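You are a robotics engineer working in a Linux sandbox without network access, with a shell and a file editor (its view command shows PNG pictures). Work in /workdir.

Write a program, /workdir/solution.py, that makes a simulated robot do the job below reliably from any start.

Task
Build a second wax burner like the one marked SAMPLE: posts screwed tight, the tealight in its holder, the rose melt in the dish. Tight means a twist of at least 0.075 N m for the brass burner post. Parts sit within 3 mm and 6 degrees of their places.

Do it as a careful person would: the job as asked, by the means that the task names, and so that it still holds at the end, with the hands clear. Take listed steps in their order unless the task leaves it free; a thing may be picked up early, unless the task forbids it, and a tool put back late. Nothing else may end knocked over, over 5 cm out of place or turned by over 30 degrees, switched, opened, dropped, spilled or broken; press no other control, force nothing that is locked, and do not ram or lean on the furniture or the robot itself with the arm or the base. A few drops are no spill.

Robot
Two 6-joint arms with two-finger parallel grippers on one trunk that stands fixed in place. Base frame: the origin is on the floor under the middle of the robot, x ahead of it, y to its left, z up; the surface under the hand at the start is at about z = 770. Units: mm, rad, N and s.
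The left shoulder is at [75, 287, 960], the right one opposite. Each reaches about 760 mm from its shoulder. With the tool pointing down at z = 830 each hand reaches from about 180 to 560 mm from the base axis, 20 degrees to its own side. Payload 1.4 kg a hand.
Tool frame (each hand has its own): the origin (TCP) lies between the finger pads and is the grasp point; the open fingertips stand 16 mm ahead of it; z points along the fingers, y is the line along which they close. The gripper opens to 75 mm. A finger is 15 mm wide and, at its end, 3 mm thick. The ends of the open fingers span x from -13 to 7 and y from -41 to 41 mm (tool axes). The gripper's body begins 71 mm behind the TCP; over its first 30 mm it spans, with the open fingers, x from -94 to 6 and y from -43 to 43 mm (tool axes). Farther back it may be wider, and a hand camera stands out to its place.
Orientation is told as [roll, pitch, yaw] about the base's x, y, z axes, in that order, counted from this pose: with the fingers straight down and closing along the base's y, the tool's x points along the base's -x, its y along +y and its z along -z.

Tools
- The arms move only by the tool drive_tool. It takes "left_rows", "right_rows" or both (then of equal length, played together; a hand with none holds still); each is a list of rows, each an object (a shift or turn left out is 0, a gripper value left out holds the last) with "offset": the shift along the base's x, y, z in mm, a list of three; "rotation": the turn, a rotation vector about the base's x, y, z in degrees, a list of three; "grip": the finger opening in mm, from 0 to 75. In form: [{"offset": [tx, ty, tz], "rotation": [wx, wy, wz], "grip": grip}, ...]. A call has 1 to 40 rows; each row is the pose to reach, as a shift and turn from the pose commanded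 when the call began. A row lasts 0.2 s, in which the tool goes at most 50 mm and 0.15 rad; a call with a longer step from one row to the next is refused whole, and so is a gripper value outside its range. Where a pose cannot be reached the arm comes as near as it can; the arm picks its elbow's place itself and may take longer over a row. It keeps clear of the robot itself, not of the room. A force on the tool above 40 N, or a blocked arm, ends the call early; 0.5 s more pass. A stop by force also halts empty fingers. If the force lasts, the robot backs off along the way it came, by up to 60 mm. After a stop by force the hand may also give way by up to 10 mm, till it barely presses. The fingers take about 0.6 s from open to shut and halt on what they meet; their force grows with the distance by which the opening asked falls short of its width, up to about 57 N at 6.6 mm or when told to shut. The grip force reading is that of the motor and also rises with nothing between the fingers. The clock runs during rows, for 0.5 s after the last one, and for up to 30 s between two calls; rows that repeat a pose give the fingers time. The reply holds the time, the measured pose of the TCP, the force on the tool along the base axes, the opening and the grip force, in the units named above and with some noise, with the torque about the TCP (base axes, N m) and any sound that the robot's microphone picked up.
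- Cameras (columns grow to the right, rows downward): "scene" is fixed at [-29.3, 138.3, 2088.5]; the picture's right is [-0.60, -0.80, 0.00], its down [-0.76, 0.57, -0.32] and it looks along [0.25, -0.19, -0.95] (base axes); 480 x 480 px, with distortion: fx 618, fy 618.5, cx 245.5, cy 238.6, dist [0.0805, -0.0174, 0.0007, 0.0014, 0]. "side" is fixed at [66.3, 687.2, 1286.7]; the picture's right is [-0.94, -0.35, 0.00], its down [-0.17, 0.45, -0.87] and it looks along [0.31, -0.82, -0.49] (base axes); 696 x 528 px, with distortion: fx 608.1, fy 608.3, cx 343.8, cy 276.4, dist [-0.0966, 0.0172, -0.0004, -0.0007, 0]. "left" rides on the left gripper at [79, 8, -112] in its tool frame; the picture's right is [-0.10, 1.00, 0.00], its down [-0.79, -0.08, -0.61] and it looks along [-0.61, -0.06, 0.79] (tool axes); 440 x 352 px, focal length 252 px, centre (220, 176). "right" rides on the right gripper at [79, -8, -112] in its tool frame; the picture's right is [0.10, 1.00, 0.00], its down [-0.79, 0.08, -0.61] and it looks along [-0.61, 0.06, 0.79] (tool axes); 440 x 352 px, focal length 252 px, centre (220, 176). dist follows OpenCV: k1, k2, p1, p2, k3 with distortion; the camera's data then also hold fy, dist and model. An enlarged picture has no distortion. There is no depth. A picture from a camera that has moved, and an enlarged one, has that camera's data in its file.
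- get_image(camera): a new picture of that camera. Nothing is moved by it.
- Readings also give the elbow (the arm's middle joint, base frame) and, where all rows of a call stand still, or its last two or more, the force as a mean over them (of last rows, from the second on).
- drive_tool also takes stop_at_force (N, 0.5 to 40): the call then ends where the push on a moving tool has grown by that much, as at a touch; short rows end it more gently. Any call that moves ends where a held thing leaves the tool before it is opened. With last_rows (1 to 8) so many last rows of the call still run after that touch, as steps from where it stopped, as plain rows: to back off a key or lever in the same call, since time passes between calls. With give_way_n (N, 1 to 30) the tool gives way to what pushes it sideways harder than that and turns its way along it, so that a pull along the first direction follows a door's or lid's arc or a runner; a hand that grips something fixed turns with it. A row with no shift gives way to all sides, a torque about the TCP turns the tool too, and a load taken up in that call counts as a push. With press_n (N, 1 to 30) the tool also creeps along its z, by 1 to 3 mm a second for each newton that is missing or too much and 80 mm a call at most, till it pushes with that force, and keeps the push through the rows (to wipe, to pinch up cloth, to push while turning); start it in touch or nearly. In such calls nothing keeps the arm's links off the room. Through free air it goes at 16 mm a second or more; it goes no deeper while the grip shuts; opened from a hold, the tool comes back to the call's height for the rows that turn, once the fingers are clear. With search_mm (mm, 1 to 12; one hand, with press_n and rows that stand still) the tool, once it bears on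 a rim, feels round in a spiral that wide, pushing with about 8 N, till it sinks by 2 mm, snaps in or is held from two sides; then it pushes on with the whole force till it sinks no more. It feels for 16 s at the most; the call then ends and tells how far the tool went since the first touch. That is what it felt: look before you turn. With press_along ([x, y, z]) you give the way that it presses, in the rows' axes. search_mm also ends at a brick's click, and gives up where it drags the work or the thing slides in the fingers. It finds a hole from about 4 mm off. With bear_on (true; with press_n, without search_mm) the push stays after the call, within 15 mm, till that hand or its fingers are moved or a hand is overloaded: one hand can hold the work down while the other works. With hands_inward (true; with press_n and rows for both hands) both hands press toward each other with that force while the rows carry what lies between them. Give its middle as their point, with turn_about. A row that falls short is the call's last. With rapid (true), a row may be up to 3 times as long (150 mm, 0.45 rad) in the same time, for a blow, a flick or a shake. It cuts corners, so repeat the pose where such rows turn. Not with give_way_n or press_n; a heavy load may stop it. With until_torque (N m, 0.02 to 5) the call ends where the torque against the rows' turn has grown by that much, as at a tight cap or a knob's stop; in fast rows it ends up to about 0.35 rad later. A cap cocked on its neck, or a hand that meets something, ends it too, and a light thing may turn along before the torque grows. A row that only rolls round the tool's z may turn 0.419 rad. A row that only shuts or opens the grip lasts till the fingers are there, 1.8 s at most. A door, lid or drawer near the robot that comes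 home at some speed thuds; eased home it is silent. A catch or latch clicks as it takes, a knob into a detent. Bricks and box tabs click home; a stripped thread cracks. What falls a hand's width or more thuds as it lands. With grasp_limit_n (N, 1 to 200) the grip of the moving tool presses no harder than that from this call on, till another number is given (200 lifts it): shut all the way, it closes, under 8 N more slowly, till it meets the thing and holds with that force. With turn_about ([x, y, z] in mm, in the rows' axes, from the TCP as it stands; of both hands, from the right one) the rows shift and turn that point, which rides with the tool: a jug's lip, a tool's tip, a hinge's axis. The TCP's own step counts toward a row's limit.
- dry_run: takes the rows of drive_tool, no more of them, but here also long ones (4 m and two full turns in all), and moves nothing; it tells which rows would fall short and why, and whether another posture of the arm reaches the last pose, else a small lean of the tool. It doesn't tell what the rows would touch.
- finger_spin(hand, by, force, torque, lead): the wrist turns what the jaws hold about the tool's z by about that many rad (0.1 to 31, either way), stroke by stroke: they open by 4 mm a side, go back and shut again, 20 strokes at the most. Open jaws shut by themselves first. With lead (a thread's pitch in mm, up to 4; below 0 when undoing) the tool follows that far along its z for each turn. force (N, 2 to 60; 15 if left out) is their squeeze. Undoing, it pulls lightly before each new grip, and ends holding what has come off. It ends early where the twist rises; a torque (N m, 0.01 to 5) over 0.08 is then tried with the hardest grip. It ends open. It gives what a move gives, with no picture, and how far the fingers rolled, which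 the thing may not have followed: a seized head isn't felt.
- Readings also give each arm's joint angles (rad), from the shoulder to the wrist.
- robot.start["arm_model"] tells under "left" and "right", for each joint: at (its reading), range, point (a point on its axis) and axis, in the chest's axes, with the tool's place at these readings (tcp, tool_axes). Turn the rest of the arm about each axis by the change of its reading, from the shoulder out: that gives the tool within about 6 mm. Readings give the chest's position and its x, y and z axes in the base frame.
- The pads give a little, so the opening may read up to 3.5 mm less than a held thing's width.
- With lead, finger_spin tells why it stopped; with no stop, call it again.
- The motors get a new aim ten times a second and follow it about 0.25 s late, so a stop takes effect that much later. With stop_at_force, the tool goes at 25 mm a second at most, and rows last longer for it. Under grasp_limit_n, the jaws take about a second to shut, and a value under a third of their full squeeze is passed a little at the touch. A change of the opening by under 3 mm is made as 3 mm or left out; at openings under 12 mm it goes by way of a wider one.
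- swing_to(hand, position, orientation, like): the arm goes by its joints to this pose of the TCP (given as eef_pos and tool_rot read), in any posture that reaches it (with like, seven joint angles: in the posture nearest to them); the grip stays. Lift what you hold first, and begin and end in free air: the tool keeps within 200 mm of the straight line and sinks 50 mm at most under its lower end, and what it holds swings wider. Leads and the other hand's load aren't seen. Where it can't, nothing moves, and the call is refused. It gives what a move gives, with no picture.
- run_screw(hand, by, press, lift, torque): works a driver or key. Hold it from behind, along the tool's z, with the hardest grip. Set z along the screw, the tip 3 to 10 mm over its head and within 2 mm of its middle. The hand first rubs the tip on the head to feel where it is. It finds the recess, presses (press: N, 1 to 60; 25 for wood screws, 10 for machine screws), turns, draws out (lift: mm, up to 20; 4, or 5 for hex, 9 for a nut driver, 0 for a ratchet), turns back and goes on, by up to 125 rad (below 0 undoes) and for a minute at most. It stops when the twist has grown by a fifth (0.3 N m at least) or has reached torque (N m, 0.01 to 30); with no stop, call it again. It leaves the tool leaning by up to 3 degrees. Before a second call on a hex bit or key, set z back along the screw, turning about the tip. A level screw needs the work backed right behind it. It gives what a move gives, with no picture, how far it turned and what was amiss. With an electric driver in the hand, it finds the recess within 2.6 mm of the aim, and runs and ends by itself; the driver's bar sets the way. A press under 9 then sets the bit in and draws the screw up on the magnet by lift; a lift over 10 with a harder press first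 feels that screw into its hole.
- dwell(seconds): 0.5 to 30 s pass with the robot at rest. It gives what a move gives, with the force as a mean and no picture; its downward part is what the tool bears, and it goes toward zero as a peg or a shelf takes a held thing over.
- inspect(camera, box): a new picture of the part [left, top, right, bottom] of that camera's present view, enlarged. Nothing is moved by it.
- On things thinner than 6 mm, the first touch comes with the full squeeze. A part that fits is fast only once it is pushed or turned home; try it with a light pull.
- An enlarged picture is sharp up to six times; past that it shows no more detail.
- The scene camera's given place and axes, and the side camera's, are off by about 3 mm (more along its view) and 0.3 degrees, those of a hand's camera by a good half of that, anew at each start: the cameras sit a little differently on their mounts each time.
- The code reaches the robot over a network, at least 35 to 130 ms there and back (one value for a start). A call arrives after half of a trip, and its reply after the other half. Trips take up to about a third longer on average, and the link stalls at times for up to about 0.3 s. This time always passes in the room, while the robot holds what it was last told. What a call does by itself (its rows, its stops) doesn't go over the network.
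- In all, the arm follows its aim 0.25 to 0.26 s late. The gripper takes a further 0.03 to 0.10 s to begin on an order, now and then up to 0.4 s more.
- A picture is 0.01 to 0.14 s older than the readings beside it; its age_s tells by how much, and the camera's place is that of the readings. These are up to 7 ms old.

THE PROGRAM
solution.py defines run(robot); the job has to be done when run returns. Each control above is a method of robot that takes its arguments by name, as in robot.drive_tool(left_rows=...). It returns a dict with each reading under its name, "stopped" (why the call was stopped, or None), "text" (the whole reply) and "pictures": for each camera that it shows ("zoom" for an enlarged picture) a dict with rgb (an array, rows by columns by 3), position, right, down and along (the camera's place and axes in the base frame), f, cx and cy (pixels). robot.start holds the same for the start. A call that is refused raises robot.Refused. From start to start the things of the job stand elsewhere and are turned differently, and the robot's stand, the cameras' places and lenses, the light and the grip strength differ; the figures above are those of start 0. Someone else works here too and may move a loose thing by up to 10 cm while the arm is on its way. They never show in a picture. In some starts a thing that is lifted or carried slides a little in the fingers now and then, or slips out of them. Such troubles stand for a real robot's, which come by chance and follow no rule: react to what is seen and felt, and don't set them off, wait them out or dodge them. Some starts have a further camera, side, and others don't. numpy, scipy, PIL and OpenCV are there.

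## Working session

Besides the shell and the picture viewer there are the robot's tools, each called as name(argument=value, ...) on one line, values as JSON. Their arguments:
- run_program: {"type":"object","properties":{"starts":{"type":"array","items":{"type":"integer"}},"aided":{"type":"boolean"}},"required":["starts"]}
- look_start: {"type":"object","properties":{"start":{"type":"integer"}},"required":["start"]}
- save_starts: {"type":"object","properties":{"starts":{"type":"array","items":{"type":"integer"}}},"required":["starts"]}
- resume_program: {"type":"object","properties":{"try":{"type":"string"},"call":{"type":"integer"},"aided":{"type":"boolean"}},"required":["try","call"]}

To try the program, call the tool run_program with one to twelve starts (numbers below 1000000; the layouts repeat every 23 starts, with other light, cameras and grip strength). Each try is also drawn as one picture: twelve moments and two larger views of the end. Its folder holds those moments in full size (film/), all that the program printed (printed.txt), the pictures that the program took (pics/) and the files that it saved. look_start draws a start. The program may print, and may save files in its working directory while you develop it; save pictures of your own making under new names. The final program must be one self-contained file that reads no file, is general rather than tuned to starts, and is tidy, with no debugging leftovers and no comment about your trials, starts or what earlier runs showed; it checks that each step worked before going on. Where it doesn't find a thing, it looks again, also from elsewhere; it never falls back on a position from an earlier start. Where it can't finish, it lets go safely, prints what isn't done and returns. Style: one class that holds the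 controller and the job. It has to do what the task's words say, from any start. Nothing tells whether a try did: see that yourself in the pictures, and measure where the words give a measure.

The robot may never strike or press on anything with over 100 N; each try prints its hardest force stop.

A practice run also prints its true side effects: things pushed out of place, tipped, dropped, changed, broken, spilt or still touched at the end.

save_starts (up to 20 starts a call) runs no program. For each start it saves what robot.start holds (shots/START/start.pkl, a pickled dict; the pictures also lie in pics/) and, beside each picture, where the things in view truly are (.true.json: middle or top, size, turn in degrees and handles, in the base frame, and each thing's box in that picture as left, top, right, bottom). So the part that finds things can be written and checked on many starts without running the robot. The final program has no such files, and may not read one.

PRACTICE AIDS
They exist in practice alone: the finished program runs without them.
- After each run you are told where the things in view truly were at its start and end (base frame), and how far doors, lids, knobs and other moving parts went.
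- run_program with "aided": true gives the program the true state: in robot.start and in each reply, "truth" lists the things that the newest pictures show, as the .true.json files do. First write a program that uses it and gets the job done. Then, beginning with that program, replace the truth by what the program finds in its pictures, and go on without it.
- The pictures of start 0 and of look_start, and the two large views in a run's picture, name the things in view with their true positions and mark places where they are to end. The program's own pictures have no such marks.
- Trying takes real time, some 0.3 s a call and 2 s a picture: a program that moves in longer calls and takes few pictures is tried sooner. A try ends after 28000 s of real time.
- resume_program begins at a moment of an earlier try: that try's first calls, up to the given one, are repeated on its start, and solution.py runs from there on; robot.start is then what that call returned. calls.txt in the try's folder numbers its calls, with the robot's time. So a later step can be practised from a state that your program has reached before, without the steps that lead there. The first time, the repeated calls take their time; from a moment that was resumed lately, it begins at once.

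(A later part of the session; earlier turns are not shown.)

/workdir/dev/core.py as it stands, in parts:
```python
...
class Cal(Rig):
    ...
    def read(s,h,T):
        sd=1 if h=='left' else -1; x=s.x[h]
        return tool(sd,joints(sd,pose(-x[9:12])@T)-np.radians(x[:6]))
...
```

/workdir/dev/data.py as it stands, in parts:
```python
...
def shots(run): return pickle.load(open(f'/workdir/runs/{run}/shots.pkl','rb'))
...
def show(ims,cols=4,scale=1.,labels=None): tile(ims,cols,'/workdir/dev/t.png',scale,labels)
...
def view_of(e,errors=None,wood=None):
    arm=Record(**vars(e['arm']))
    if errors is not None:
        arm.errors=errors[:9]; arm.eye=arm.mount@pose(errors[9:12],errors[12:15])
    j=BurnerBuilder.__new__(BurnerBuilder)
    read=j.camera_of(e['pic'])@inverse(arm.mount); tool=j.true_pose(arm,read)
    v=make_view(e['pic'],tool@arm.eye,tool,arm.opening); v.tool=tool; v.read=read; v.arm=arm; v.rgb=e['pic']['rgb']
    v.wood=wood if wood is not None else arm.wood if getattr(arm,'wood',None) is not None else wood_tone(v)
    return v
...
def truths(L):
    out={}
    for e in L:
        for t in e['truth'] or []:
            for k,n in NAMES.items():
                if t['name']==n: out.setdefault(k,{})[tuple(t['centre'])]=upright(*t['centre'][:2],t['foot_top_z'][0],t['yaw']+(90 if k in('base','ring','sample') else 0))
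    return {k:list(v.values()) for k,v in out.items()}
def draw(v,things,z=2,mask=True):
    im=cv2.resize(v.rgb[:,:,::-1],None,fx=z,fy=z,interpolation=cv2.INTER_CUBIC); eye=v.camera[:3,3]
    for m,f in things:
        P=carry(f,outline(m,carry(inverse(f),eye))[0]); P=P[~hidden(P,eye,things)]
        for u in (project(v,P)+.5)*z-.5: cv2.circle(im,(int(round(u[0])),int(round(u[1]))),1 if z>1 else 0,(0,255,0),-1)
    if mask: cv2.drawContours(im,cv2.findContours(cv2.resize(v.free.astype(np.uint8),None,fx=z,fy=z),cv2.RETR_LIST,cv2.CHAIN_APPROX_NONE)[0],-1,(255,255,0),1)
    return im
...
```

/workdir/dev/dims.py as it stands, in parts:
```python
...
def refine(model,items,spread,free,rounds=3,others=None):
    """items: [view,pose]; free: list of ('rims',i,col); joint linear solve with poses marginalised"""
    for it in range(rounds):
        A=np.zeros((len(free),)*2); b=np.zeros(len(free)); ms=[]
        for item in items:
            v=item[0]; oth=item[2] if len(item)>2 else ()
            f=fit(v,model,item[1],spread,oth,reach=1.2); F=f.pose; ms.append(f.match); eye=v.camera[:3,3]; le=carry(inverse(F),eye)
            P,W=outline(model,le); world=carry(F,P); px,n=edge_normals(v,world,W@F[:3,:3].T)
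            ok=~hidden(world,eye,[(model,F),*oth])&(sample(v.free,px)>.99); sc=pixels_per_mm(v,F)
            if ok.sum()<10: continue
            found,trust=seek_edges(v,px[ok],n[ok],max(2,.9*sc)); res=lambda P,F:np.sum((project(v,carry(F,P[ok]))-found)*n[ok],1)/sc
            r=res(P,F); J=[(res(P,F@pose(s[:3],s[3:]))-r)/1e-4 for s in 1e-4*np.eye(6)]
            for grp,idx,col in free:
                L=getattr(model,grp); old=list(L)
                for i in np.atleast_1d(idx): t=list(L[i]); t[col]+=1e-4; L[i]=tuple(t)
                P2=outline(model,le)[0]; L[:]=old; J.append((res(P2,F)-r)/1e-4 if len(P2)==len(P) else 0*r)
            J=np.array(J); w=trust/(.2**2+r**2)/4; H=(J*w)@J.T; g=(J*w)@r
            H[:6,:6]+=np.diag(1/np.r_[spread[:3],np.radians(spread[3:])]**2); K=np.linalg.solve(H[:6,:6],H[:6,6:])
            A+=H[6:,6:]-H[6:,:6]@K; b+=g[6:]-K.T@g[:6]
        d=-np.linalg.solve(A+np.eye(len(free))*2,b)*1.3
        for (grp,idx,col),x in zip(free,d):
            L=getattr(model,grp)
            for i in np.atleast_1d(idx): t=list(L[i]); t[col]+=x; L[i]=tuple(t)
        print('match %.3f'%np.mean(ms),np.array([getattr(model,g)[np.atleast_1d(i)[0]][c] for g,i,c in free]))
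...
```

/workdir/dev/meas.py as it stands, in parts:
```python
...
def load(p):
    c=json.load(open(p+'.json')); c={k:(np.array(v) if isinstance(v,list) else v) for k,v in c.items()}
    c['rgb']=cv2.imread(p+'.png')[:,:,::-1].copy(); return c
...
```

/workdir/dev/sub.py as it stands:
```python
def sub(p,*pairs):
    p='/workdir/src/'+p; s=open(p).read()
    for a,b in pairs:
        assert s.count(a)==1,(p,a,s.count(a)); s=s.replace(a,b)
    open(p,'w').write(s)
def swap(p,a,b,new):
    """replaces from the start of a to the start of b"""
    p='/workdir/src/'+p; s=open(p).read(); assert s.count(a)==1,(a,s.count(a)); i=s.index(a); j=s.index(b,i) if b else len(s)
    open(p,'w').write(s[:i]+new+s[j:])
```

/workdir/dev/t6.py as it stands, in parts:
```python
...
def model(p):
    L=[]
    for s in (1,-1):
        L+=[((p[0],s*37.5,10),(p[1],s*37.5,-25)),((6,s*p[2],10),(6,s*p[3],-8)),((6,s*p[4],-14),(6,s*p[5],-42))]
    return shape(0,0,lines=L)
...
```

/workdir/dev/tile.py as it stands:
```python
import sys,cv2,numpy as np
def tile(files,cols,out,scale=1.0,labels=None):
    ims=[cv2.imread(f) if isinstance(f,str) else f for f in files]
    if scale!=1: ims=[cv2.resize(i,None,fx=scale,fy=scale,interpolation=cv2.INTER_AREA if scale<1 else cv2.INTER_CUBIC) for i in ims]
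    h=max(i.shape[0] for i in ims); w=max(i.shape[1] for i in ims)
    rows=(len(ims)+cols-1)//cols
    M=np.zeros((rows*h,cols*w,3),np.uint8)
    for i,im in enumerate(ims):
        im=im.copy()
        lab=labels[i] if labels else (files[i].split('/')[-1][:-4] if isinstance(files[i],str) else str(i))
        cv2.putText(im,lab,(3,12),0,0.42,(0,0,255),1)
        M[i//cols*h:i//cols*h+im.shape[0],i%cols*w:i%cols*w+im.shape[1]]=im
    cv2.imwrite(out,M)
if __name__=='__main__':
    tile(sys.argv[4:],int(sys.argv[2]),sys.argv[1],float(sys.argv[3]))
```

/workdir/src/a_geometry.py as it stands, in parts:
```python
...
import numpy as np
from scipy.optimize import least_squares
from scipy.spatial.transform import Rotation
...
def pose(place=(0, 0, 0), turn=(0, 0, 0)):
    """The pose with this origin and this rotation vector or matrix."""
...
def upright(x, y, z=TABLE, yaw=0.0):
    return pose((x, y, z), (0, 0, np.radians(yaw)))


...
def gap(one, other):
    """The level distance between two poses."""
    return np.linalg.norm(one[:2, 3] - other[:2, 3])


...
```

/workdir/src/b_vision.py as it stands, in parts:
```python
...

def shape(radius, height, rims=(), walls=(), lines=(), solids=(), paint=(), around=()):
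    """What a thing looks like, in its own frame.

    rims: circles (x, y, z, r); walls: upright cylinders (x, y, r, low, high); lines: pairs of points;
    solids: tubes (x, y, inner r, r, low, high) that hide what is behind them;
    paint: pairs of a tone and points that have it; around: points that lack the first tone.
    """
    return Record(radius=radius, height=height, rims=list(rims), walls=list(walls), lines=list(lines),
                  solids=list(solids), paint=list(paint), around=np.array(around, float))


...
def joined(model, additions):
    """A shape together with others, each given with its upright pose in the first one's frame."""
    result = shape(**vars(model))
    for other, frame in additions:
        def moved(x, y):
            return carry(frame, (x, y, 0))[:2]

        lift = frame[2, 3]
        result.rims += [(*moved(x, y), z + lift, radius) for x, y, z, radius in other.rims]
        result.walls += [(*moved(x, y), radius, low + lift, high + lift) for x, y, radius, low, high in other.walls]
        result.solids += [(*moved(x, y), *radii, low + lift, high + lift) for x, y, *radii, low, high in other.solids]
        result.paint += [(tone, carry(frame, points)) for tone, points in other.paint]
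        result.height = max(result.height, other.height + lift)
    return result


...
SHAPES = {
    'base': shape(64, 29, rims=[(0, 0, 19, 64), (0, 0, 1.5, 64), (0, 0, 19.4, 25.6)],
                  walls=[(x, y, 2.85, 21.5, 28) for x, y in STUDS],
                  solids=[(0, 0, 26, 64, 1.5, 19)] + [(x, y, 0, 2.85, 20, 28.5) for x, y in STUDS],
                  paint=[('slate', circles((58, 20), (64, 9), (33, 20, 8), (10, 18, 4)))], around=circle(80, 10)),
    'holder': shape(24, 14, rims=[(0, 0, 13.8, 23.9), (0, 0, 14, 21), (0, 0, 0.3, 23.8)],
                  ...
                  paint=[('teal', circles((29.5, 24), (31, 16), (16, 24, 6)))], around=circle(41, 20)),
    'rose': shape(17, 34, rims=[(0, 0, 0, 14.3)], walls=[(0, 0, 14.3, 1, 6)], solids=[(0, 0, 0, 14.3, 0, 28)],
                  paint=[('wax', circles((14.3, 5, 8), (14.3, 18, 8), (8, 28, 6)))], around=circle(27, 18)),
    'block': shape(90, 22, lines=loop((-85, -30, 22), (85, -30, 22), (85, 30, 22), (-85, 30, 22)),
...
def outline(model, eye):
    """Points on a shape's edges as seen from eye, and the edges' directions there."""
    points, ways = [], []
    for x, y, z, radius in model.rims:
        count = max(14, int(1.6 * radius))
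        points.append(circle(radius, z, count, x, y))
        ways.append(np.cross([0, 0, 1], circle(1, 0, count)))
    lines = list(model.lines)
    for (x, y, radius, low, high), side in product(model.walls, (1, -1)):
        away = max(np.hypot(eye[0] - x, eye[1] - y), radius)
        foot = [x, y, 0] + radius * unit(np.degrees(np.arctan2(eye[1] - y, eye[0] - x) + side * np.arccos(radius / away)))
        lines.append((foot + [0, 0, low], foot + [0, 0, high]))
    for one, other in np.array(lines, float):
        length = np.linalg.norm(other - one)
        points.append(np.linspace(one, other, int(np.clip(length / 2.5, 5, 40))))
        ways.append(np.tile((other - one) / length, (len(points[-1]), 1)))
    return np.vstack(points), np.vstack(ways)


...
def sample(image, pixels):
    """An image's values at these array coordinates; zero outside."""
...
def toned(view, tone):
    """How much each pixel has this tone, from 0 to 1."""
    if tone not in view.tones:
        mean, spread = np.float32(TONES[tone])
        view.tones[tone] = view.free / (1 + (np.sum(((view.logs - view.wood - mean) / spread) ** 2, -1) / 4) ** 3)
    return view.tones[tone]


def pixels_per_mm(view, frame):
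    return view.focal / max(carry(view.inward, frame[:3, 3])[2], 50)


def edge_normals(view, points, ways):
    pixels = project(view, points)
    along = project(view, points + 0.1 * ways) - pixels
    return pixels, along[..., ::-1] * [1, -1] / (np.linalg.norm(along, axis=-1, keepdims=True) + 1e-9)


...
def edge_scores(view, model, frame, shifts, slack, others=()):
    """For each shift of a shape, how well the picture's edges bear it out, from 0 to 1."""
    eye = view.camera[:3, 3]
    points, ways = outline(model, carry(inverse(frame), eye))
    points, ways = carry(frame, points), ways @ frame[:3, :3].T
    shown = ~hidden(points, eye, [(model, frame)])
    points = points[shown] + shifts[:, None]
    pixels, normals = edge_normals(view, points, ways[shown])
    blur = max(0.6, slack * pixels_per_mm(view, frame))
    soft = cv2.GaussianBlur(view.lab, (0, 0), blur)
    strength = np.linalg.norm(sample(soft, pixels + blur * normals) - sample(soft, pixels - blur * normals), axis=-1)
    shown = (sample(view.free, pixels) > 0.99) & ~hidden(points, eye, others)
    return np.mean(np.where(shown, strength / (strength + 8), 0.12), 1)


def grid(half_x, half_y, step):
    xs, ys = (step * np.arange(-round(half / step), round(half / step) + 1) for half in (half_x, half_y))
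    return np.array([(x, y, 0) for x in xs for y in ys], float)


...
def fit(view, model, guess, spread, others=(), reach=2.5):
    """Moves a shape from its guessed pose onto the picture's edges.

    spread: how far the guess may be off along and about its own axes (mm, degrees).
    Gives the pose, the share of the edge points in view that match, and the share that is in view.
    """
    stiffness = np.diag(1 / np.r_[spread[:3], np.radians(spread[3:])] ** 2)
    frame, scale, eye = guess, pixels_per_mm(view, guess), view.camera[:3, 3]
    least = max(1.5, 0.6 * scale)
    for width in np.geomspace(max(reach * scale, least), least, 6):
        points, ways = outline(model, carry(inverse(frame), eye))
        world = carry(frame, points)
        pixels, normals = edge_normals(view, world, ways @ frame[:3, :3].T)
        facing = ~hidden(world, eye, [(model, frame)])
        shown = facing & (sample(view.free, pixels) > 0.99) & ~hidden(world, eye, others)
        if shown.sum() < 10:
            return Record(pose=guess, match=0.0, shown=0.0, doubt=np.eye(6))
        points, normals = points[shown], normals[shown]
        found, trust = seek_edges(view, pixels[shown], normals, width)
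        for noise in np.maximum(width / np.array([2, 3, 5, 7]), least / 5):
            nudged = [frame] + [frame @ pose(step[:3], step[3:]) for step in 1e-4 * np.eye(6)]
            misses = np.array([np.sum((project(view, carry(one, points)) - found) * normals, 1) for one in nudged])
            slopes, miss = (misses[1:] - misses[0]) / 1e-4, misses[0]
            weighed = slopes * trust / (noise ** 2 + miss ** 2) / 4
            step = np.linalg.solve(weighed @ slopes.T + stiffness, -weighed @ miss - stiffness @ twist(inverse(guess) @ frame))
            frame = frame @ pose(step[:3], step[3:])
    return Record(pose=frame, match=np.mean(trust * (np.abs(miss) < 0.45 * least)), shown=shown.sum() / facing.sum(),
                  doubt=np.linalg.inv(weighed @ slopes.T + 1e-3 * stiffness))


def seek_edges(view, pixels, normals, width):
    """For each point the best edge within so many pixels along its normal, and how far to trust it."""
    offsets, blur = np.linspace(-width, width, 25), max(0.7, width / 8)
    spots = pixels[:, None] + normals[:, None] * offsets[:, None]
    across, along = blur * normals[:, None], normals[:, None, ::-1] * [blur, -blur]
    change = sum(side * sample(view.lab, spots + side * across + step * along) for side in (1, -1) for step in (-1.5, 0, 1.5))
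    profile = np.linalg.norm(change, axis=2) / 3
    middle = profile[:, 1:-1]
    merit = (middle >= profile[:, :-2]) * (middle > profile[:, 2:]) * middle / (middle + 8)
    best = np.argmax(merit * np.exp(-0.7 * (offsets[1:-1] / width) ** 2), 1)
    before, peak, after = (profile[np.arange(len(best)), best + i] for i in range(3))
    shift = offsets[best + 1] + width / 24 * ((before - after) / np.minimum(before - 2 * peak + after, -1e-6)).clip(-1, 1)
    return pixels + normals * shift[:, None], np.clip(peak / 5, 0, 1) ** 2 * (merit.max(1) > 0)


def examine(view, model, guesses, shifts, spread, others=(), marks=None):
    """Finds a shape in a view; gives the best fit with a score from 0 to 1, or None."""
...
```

View /workdir/dev/t.png

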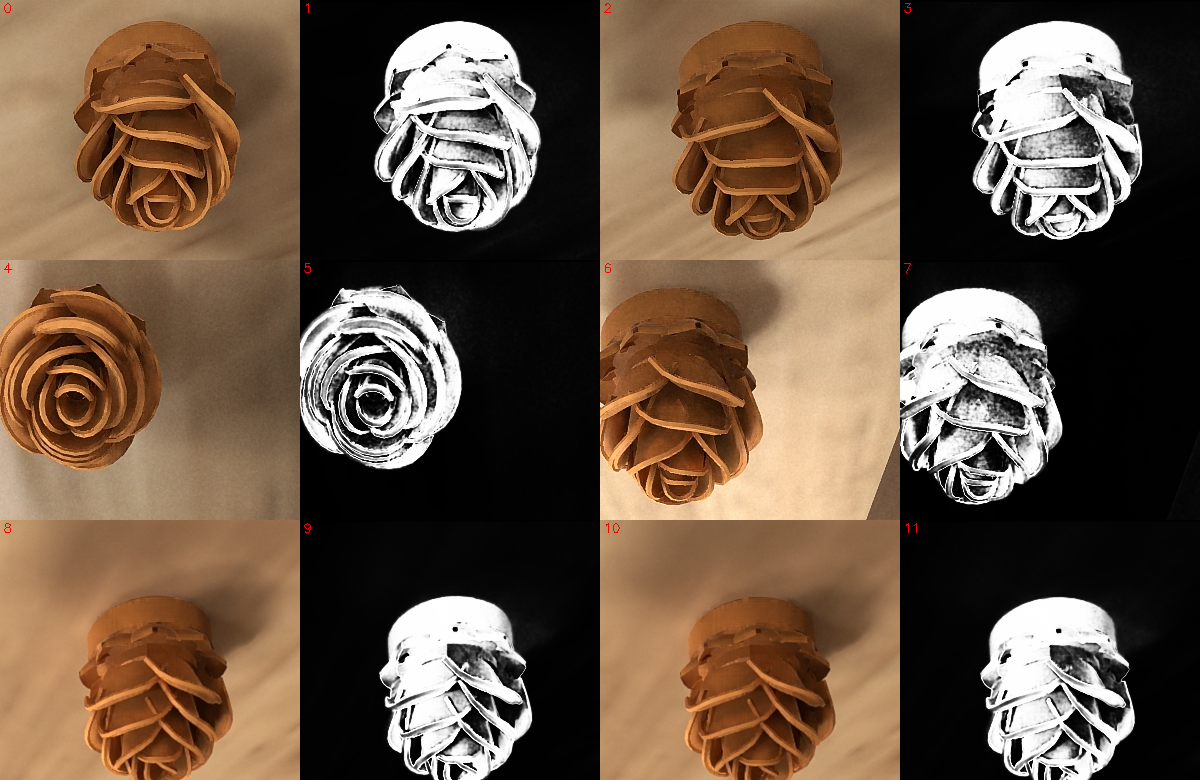

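```bash
cd /workdir/dev && python3 - <<'E'
from sub import *
sub('b_vision.py',("paint=(), around=()):","paint=(), around=(), ragged=False):"),
("""that lack the first tone.
""","""that lack the first tone;
    ragged: only its silhouette counts, and that roughly.
"""),("around=np.array(around, float))","around=np.array(around, float), ragged=ragged)"),
("""    'rose': shape(17, 34, rims=[(0, 0, 0, 14.3)], walls=[(0, 0, 14.3, 1, 6)], solids=[(0, 0, 0, 14.3, 0, 28)],
""","""    'rose': shape(17, 34, rims=[(0, 0, 0, 14.3), (0, 0, 10, 15.5), (0, 0, 21, 16), (0, 0, 28, 12), (0, 0, 33, 5)],
                  solids=[(0, 0, 0, 13, 1, 26)], ragged=True,
"""),
("""    return np.vstack(points), np.vstack(ways)
""","""    points, ways = np.vstack(points), np.vstack(ways)
    if model.ragged:
        rays = (points - eye) @ np.linalg.svd([eye])[2].T
        outer = np.sort(cv2.convexHull(np.float32(rays[:, 1:] / rays[:, :1]) * 100, returnPoints=False).ravel())
        return points[outer], ways[outer]
    return points, ways
"""),
("""        count = max(14, int(1.6 * radius))""","""        count = 48 if model.ragged else max(14, int(1.6 * radius))"""),
("""def edge_normals(""",'''def contrasts(view, model, frame):
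    """The image in which to look for a shape's edges."""
    if not model.ragged:
        return view.lab
    brush = cv2.getStructuringElement(cv2.MORPH_ELLIPSE, (2 * int(2 * pixels_per_mm(view, frame)) + 1,) * 2)
    blob = cv2.morphologyEx(np.uint8(toned(view, model.paint[0][0]) > 0.25), cv2.MORPH_CLOSE, brush)
    return cv2.GaussianBlur(np.dstack([20 * binary_fill_holes(blob).astype(np.float32)] * 3), (0, 0), 1)


def edge_normals('''),
("soft = cv2.GaussianBlur(view.lab, (0, 0), blur)","soft = cv2.GaussianBlur(contrasts(view, model, frame), (0, 0), blur)"),
("    least = max(1.5, 0.6 * scale)\n","    image, least = contrasts(view, model, guess), max(1.5, (2.5 if model.ragged else 0.6) * scale)\n"),
("seek_edges(view, pixels[shown]","seek_edges(image, pixels[shown]"),("def seek_edges(view,","def seek_edges(image,"),("sample(view.lab, spots + side","sample(image, spots + side"),
("        result.height = max(","        result.height = max("))
sub('a_geometry.py',("from scipy.optimize","from scipy.ndimage import binary_fill_holes\nfrom scipy.optimize"))
sub('b_vision.py',("        result.rims += [(*moved(x, y), z + lift, radius) for x, y, z, radius in other.rims]\n","        result.rims += [(*moved(x, y), z + lift, radius) for x, y, z, radius in other.rims if not other.ragged]\n"))
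E
sed -i 's/seek_edges(v,/seek_edges(contrasts(v,model,F),/' dims.py
python3 - <<'E'
s=open('/workdir/dev/data.py').read()
s=s.replace("        arm.errors=errors[:9]; arm.eye=arm.mount@pose(errors[9:12],errors[12:15])","        arm.errors=errors")
open('/workdir/dev/data.py','w').write(s)
E
./mk >/dev/null; cat > t.py <<'E'
from data import *
ERR=pickle.load(open('err15.pkl','rb')); ims=[]; m=SHAPES['rose']
for r in sorted({k[0] for k in ERR}):
    L=shots(r); T=truths(L)['rose'][0]; last={e['cam']:e['arm'] for e in L if e['arm']}
    for e in L:
        if 'rose' in e['tag'] and gap(e['guess'],T)<30:
            v=view_of(e,ERR[r,e['arm'].side],wood=np.median(last[e['cam']].woods,0))
            s=examine(v,m,[upright(*T[:2,3])],grid(21,21,3),(4,4,1,.3,.3,.01))
            print(r,e['tag'],s and ('%.2f %.2f %.2f'%(s.score,s.match,s.shown),s.pose[:3,3]-T[:3,3]))
            if s: ims.append(draw(v,[(m,s.pose)],1,False)[:300,60:400])
show(ims,5)
E
python3 t.py
```

```text
015_start122 rose ('0.90 0.90 0.56', array([ 2.16, -1.82,  0.06]))
015_start128 rose ('0.25 0.55 1.00', array([0.78, 0.59, 0.01]))
015_start128 hover rose ('0.74 0.74 1.00', array([-0.91, -1.12,  1.2 ]))
015_start128 hover rose ('0.63 0.93 1.00', array([-0.77,  2.09,  1.96]))
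015_start129 rose ('0.81 0.86 0.54', array([ 0.52, -0.7 ,  0.03]))
015_start129 hover rose ('0.63 0.63 1.00', array([2.99, 1.66, 0.74]))
015_start129 hover rose ('0.74 0.86 1.00', array([3.07, 2.19, 0.36]))
015_start132 rose ('0.57 0.82 1.00', array([-0.31,  2.02,  0.46]))
015_start132 hover rose ('0.91 1.00 1.00', array([-0.27,  1.01,  1.86]))
015_start132 hover rose ('0.78 1.00 1.00', array([-0.15,  0.87,  1.81]))
```

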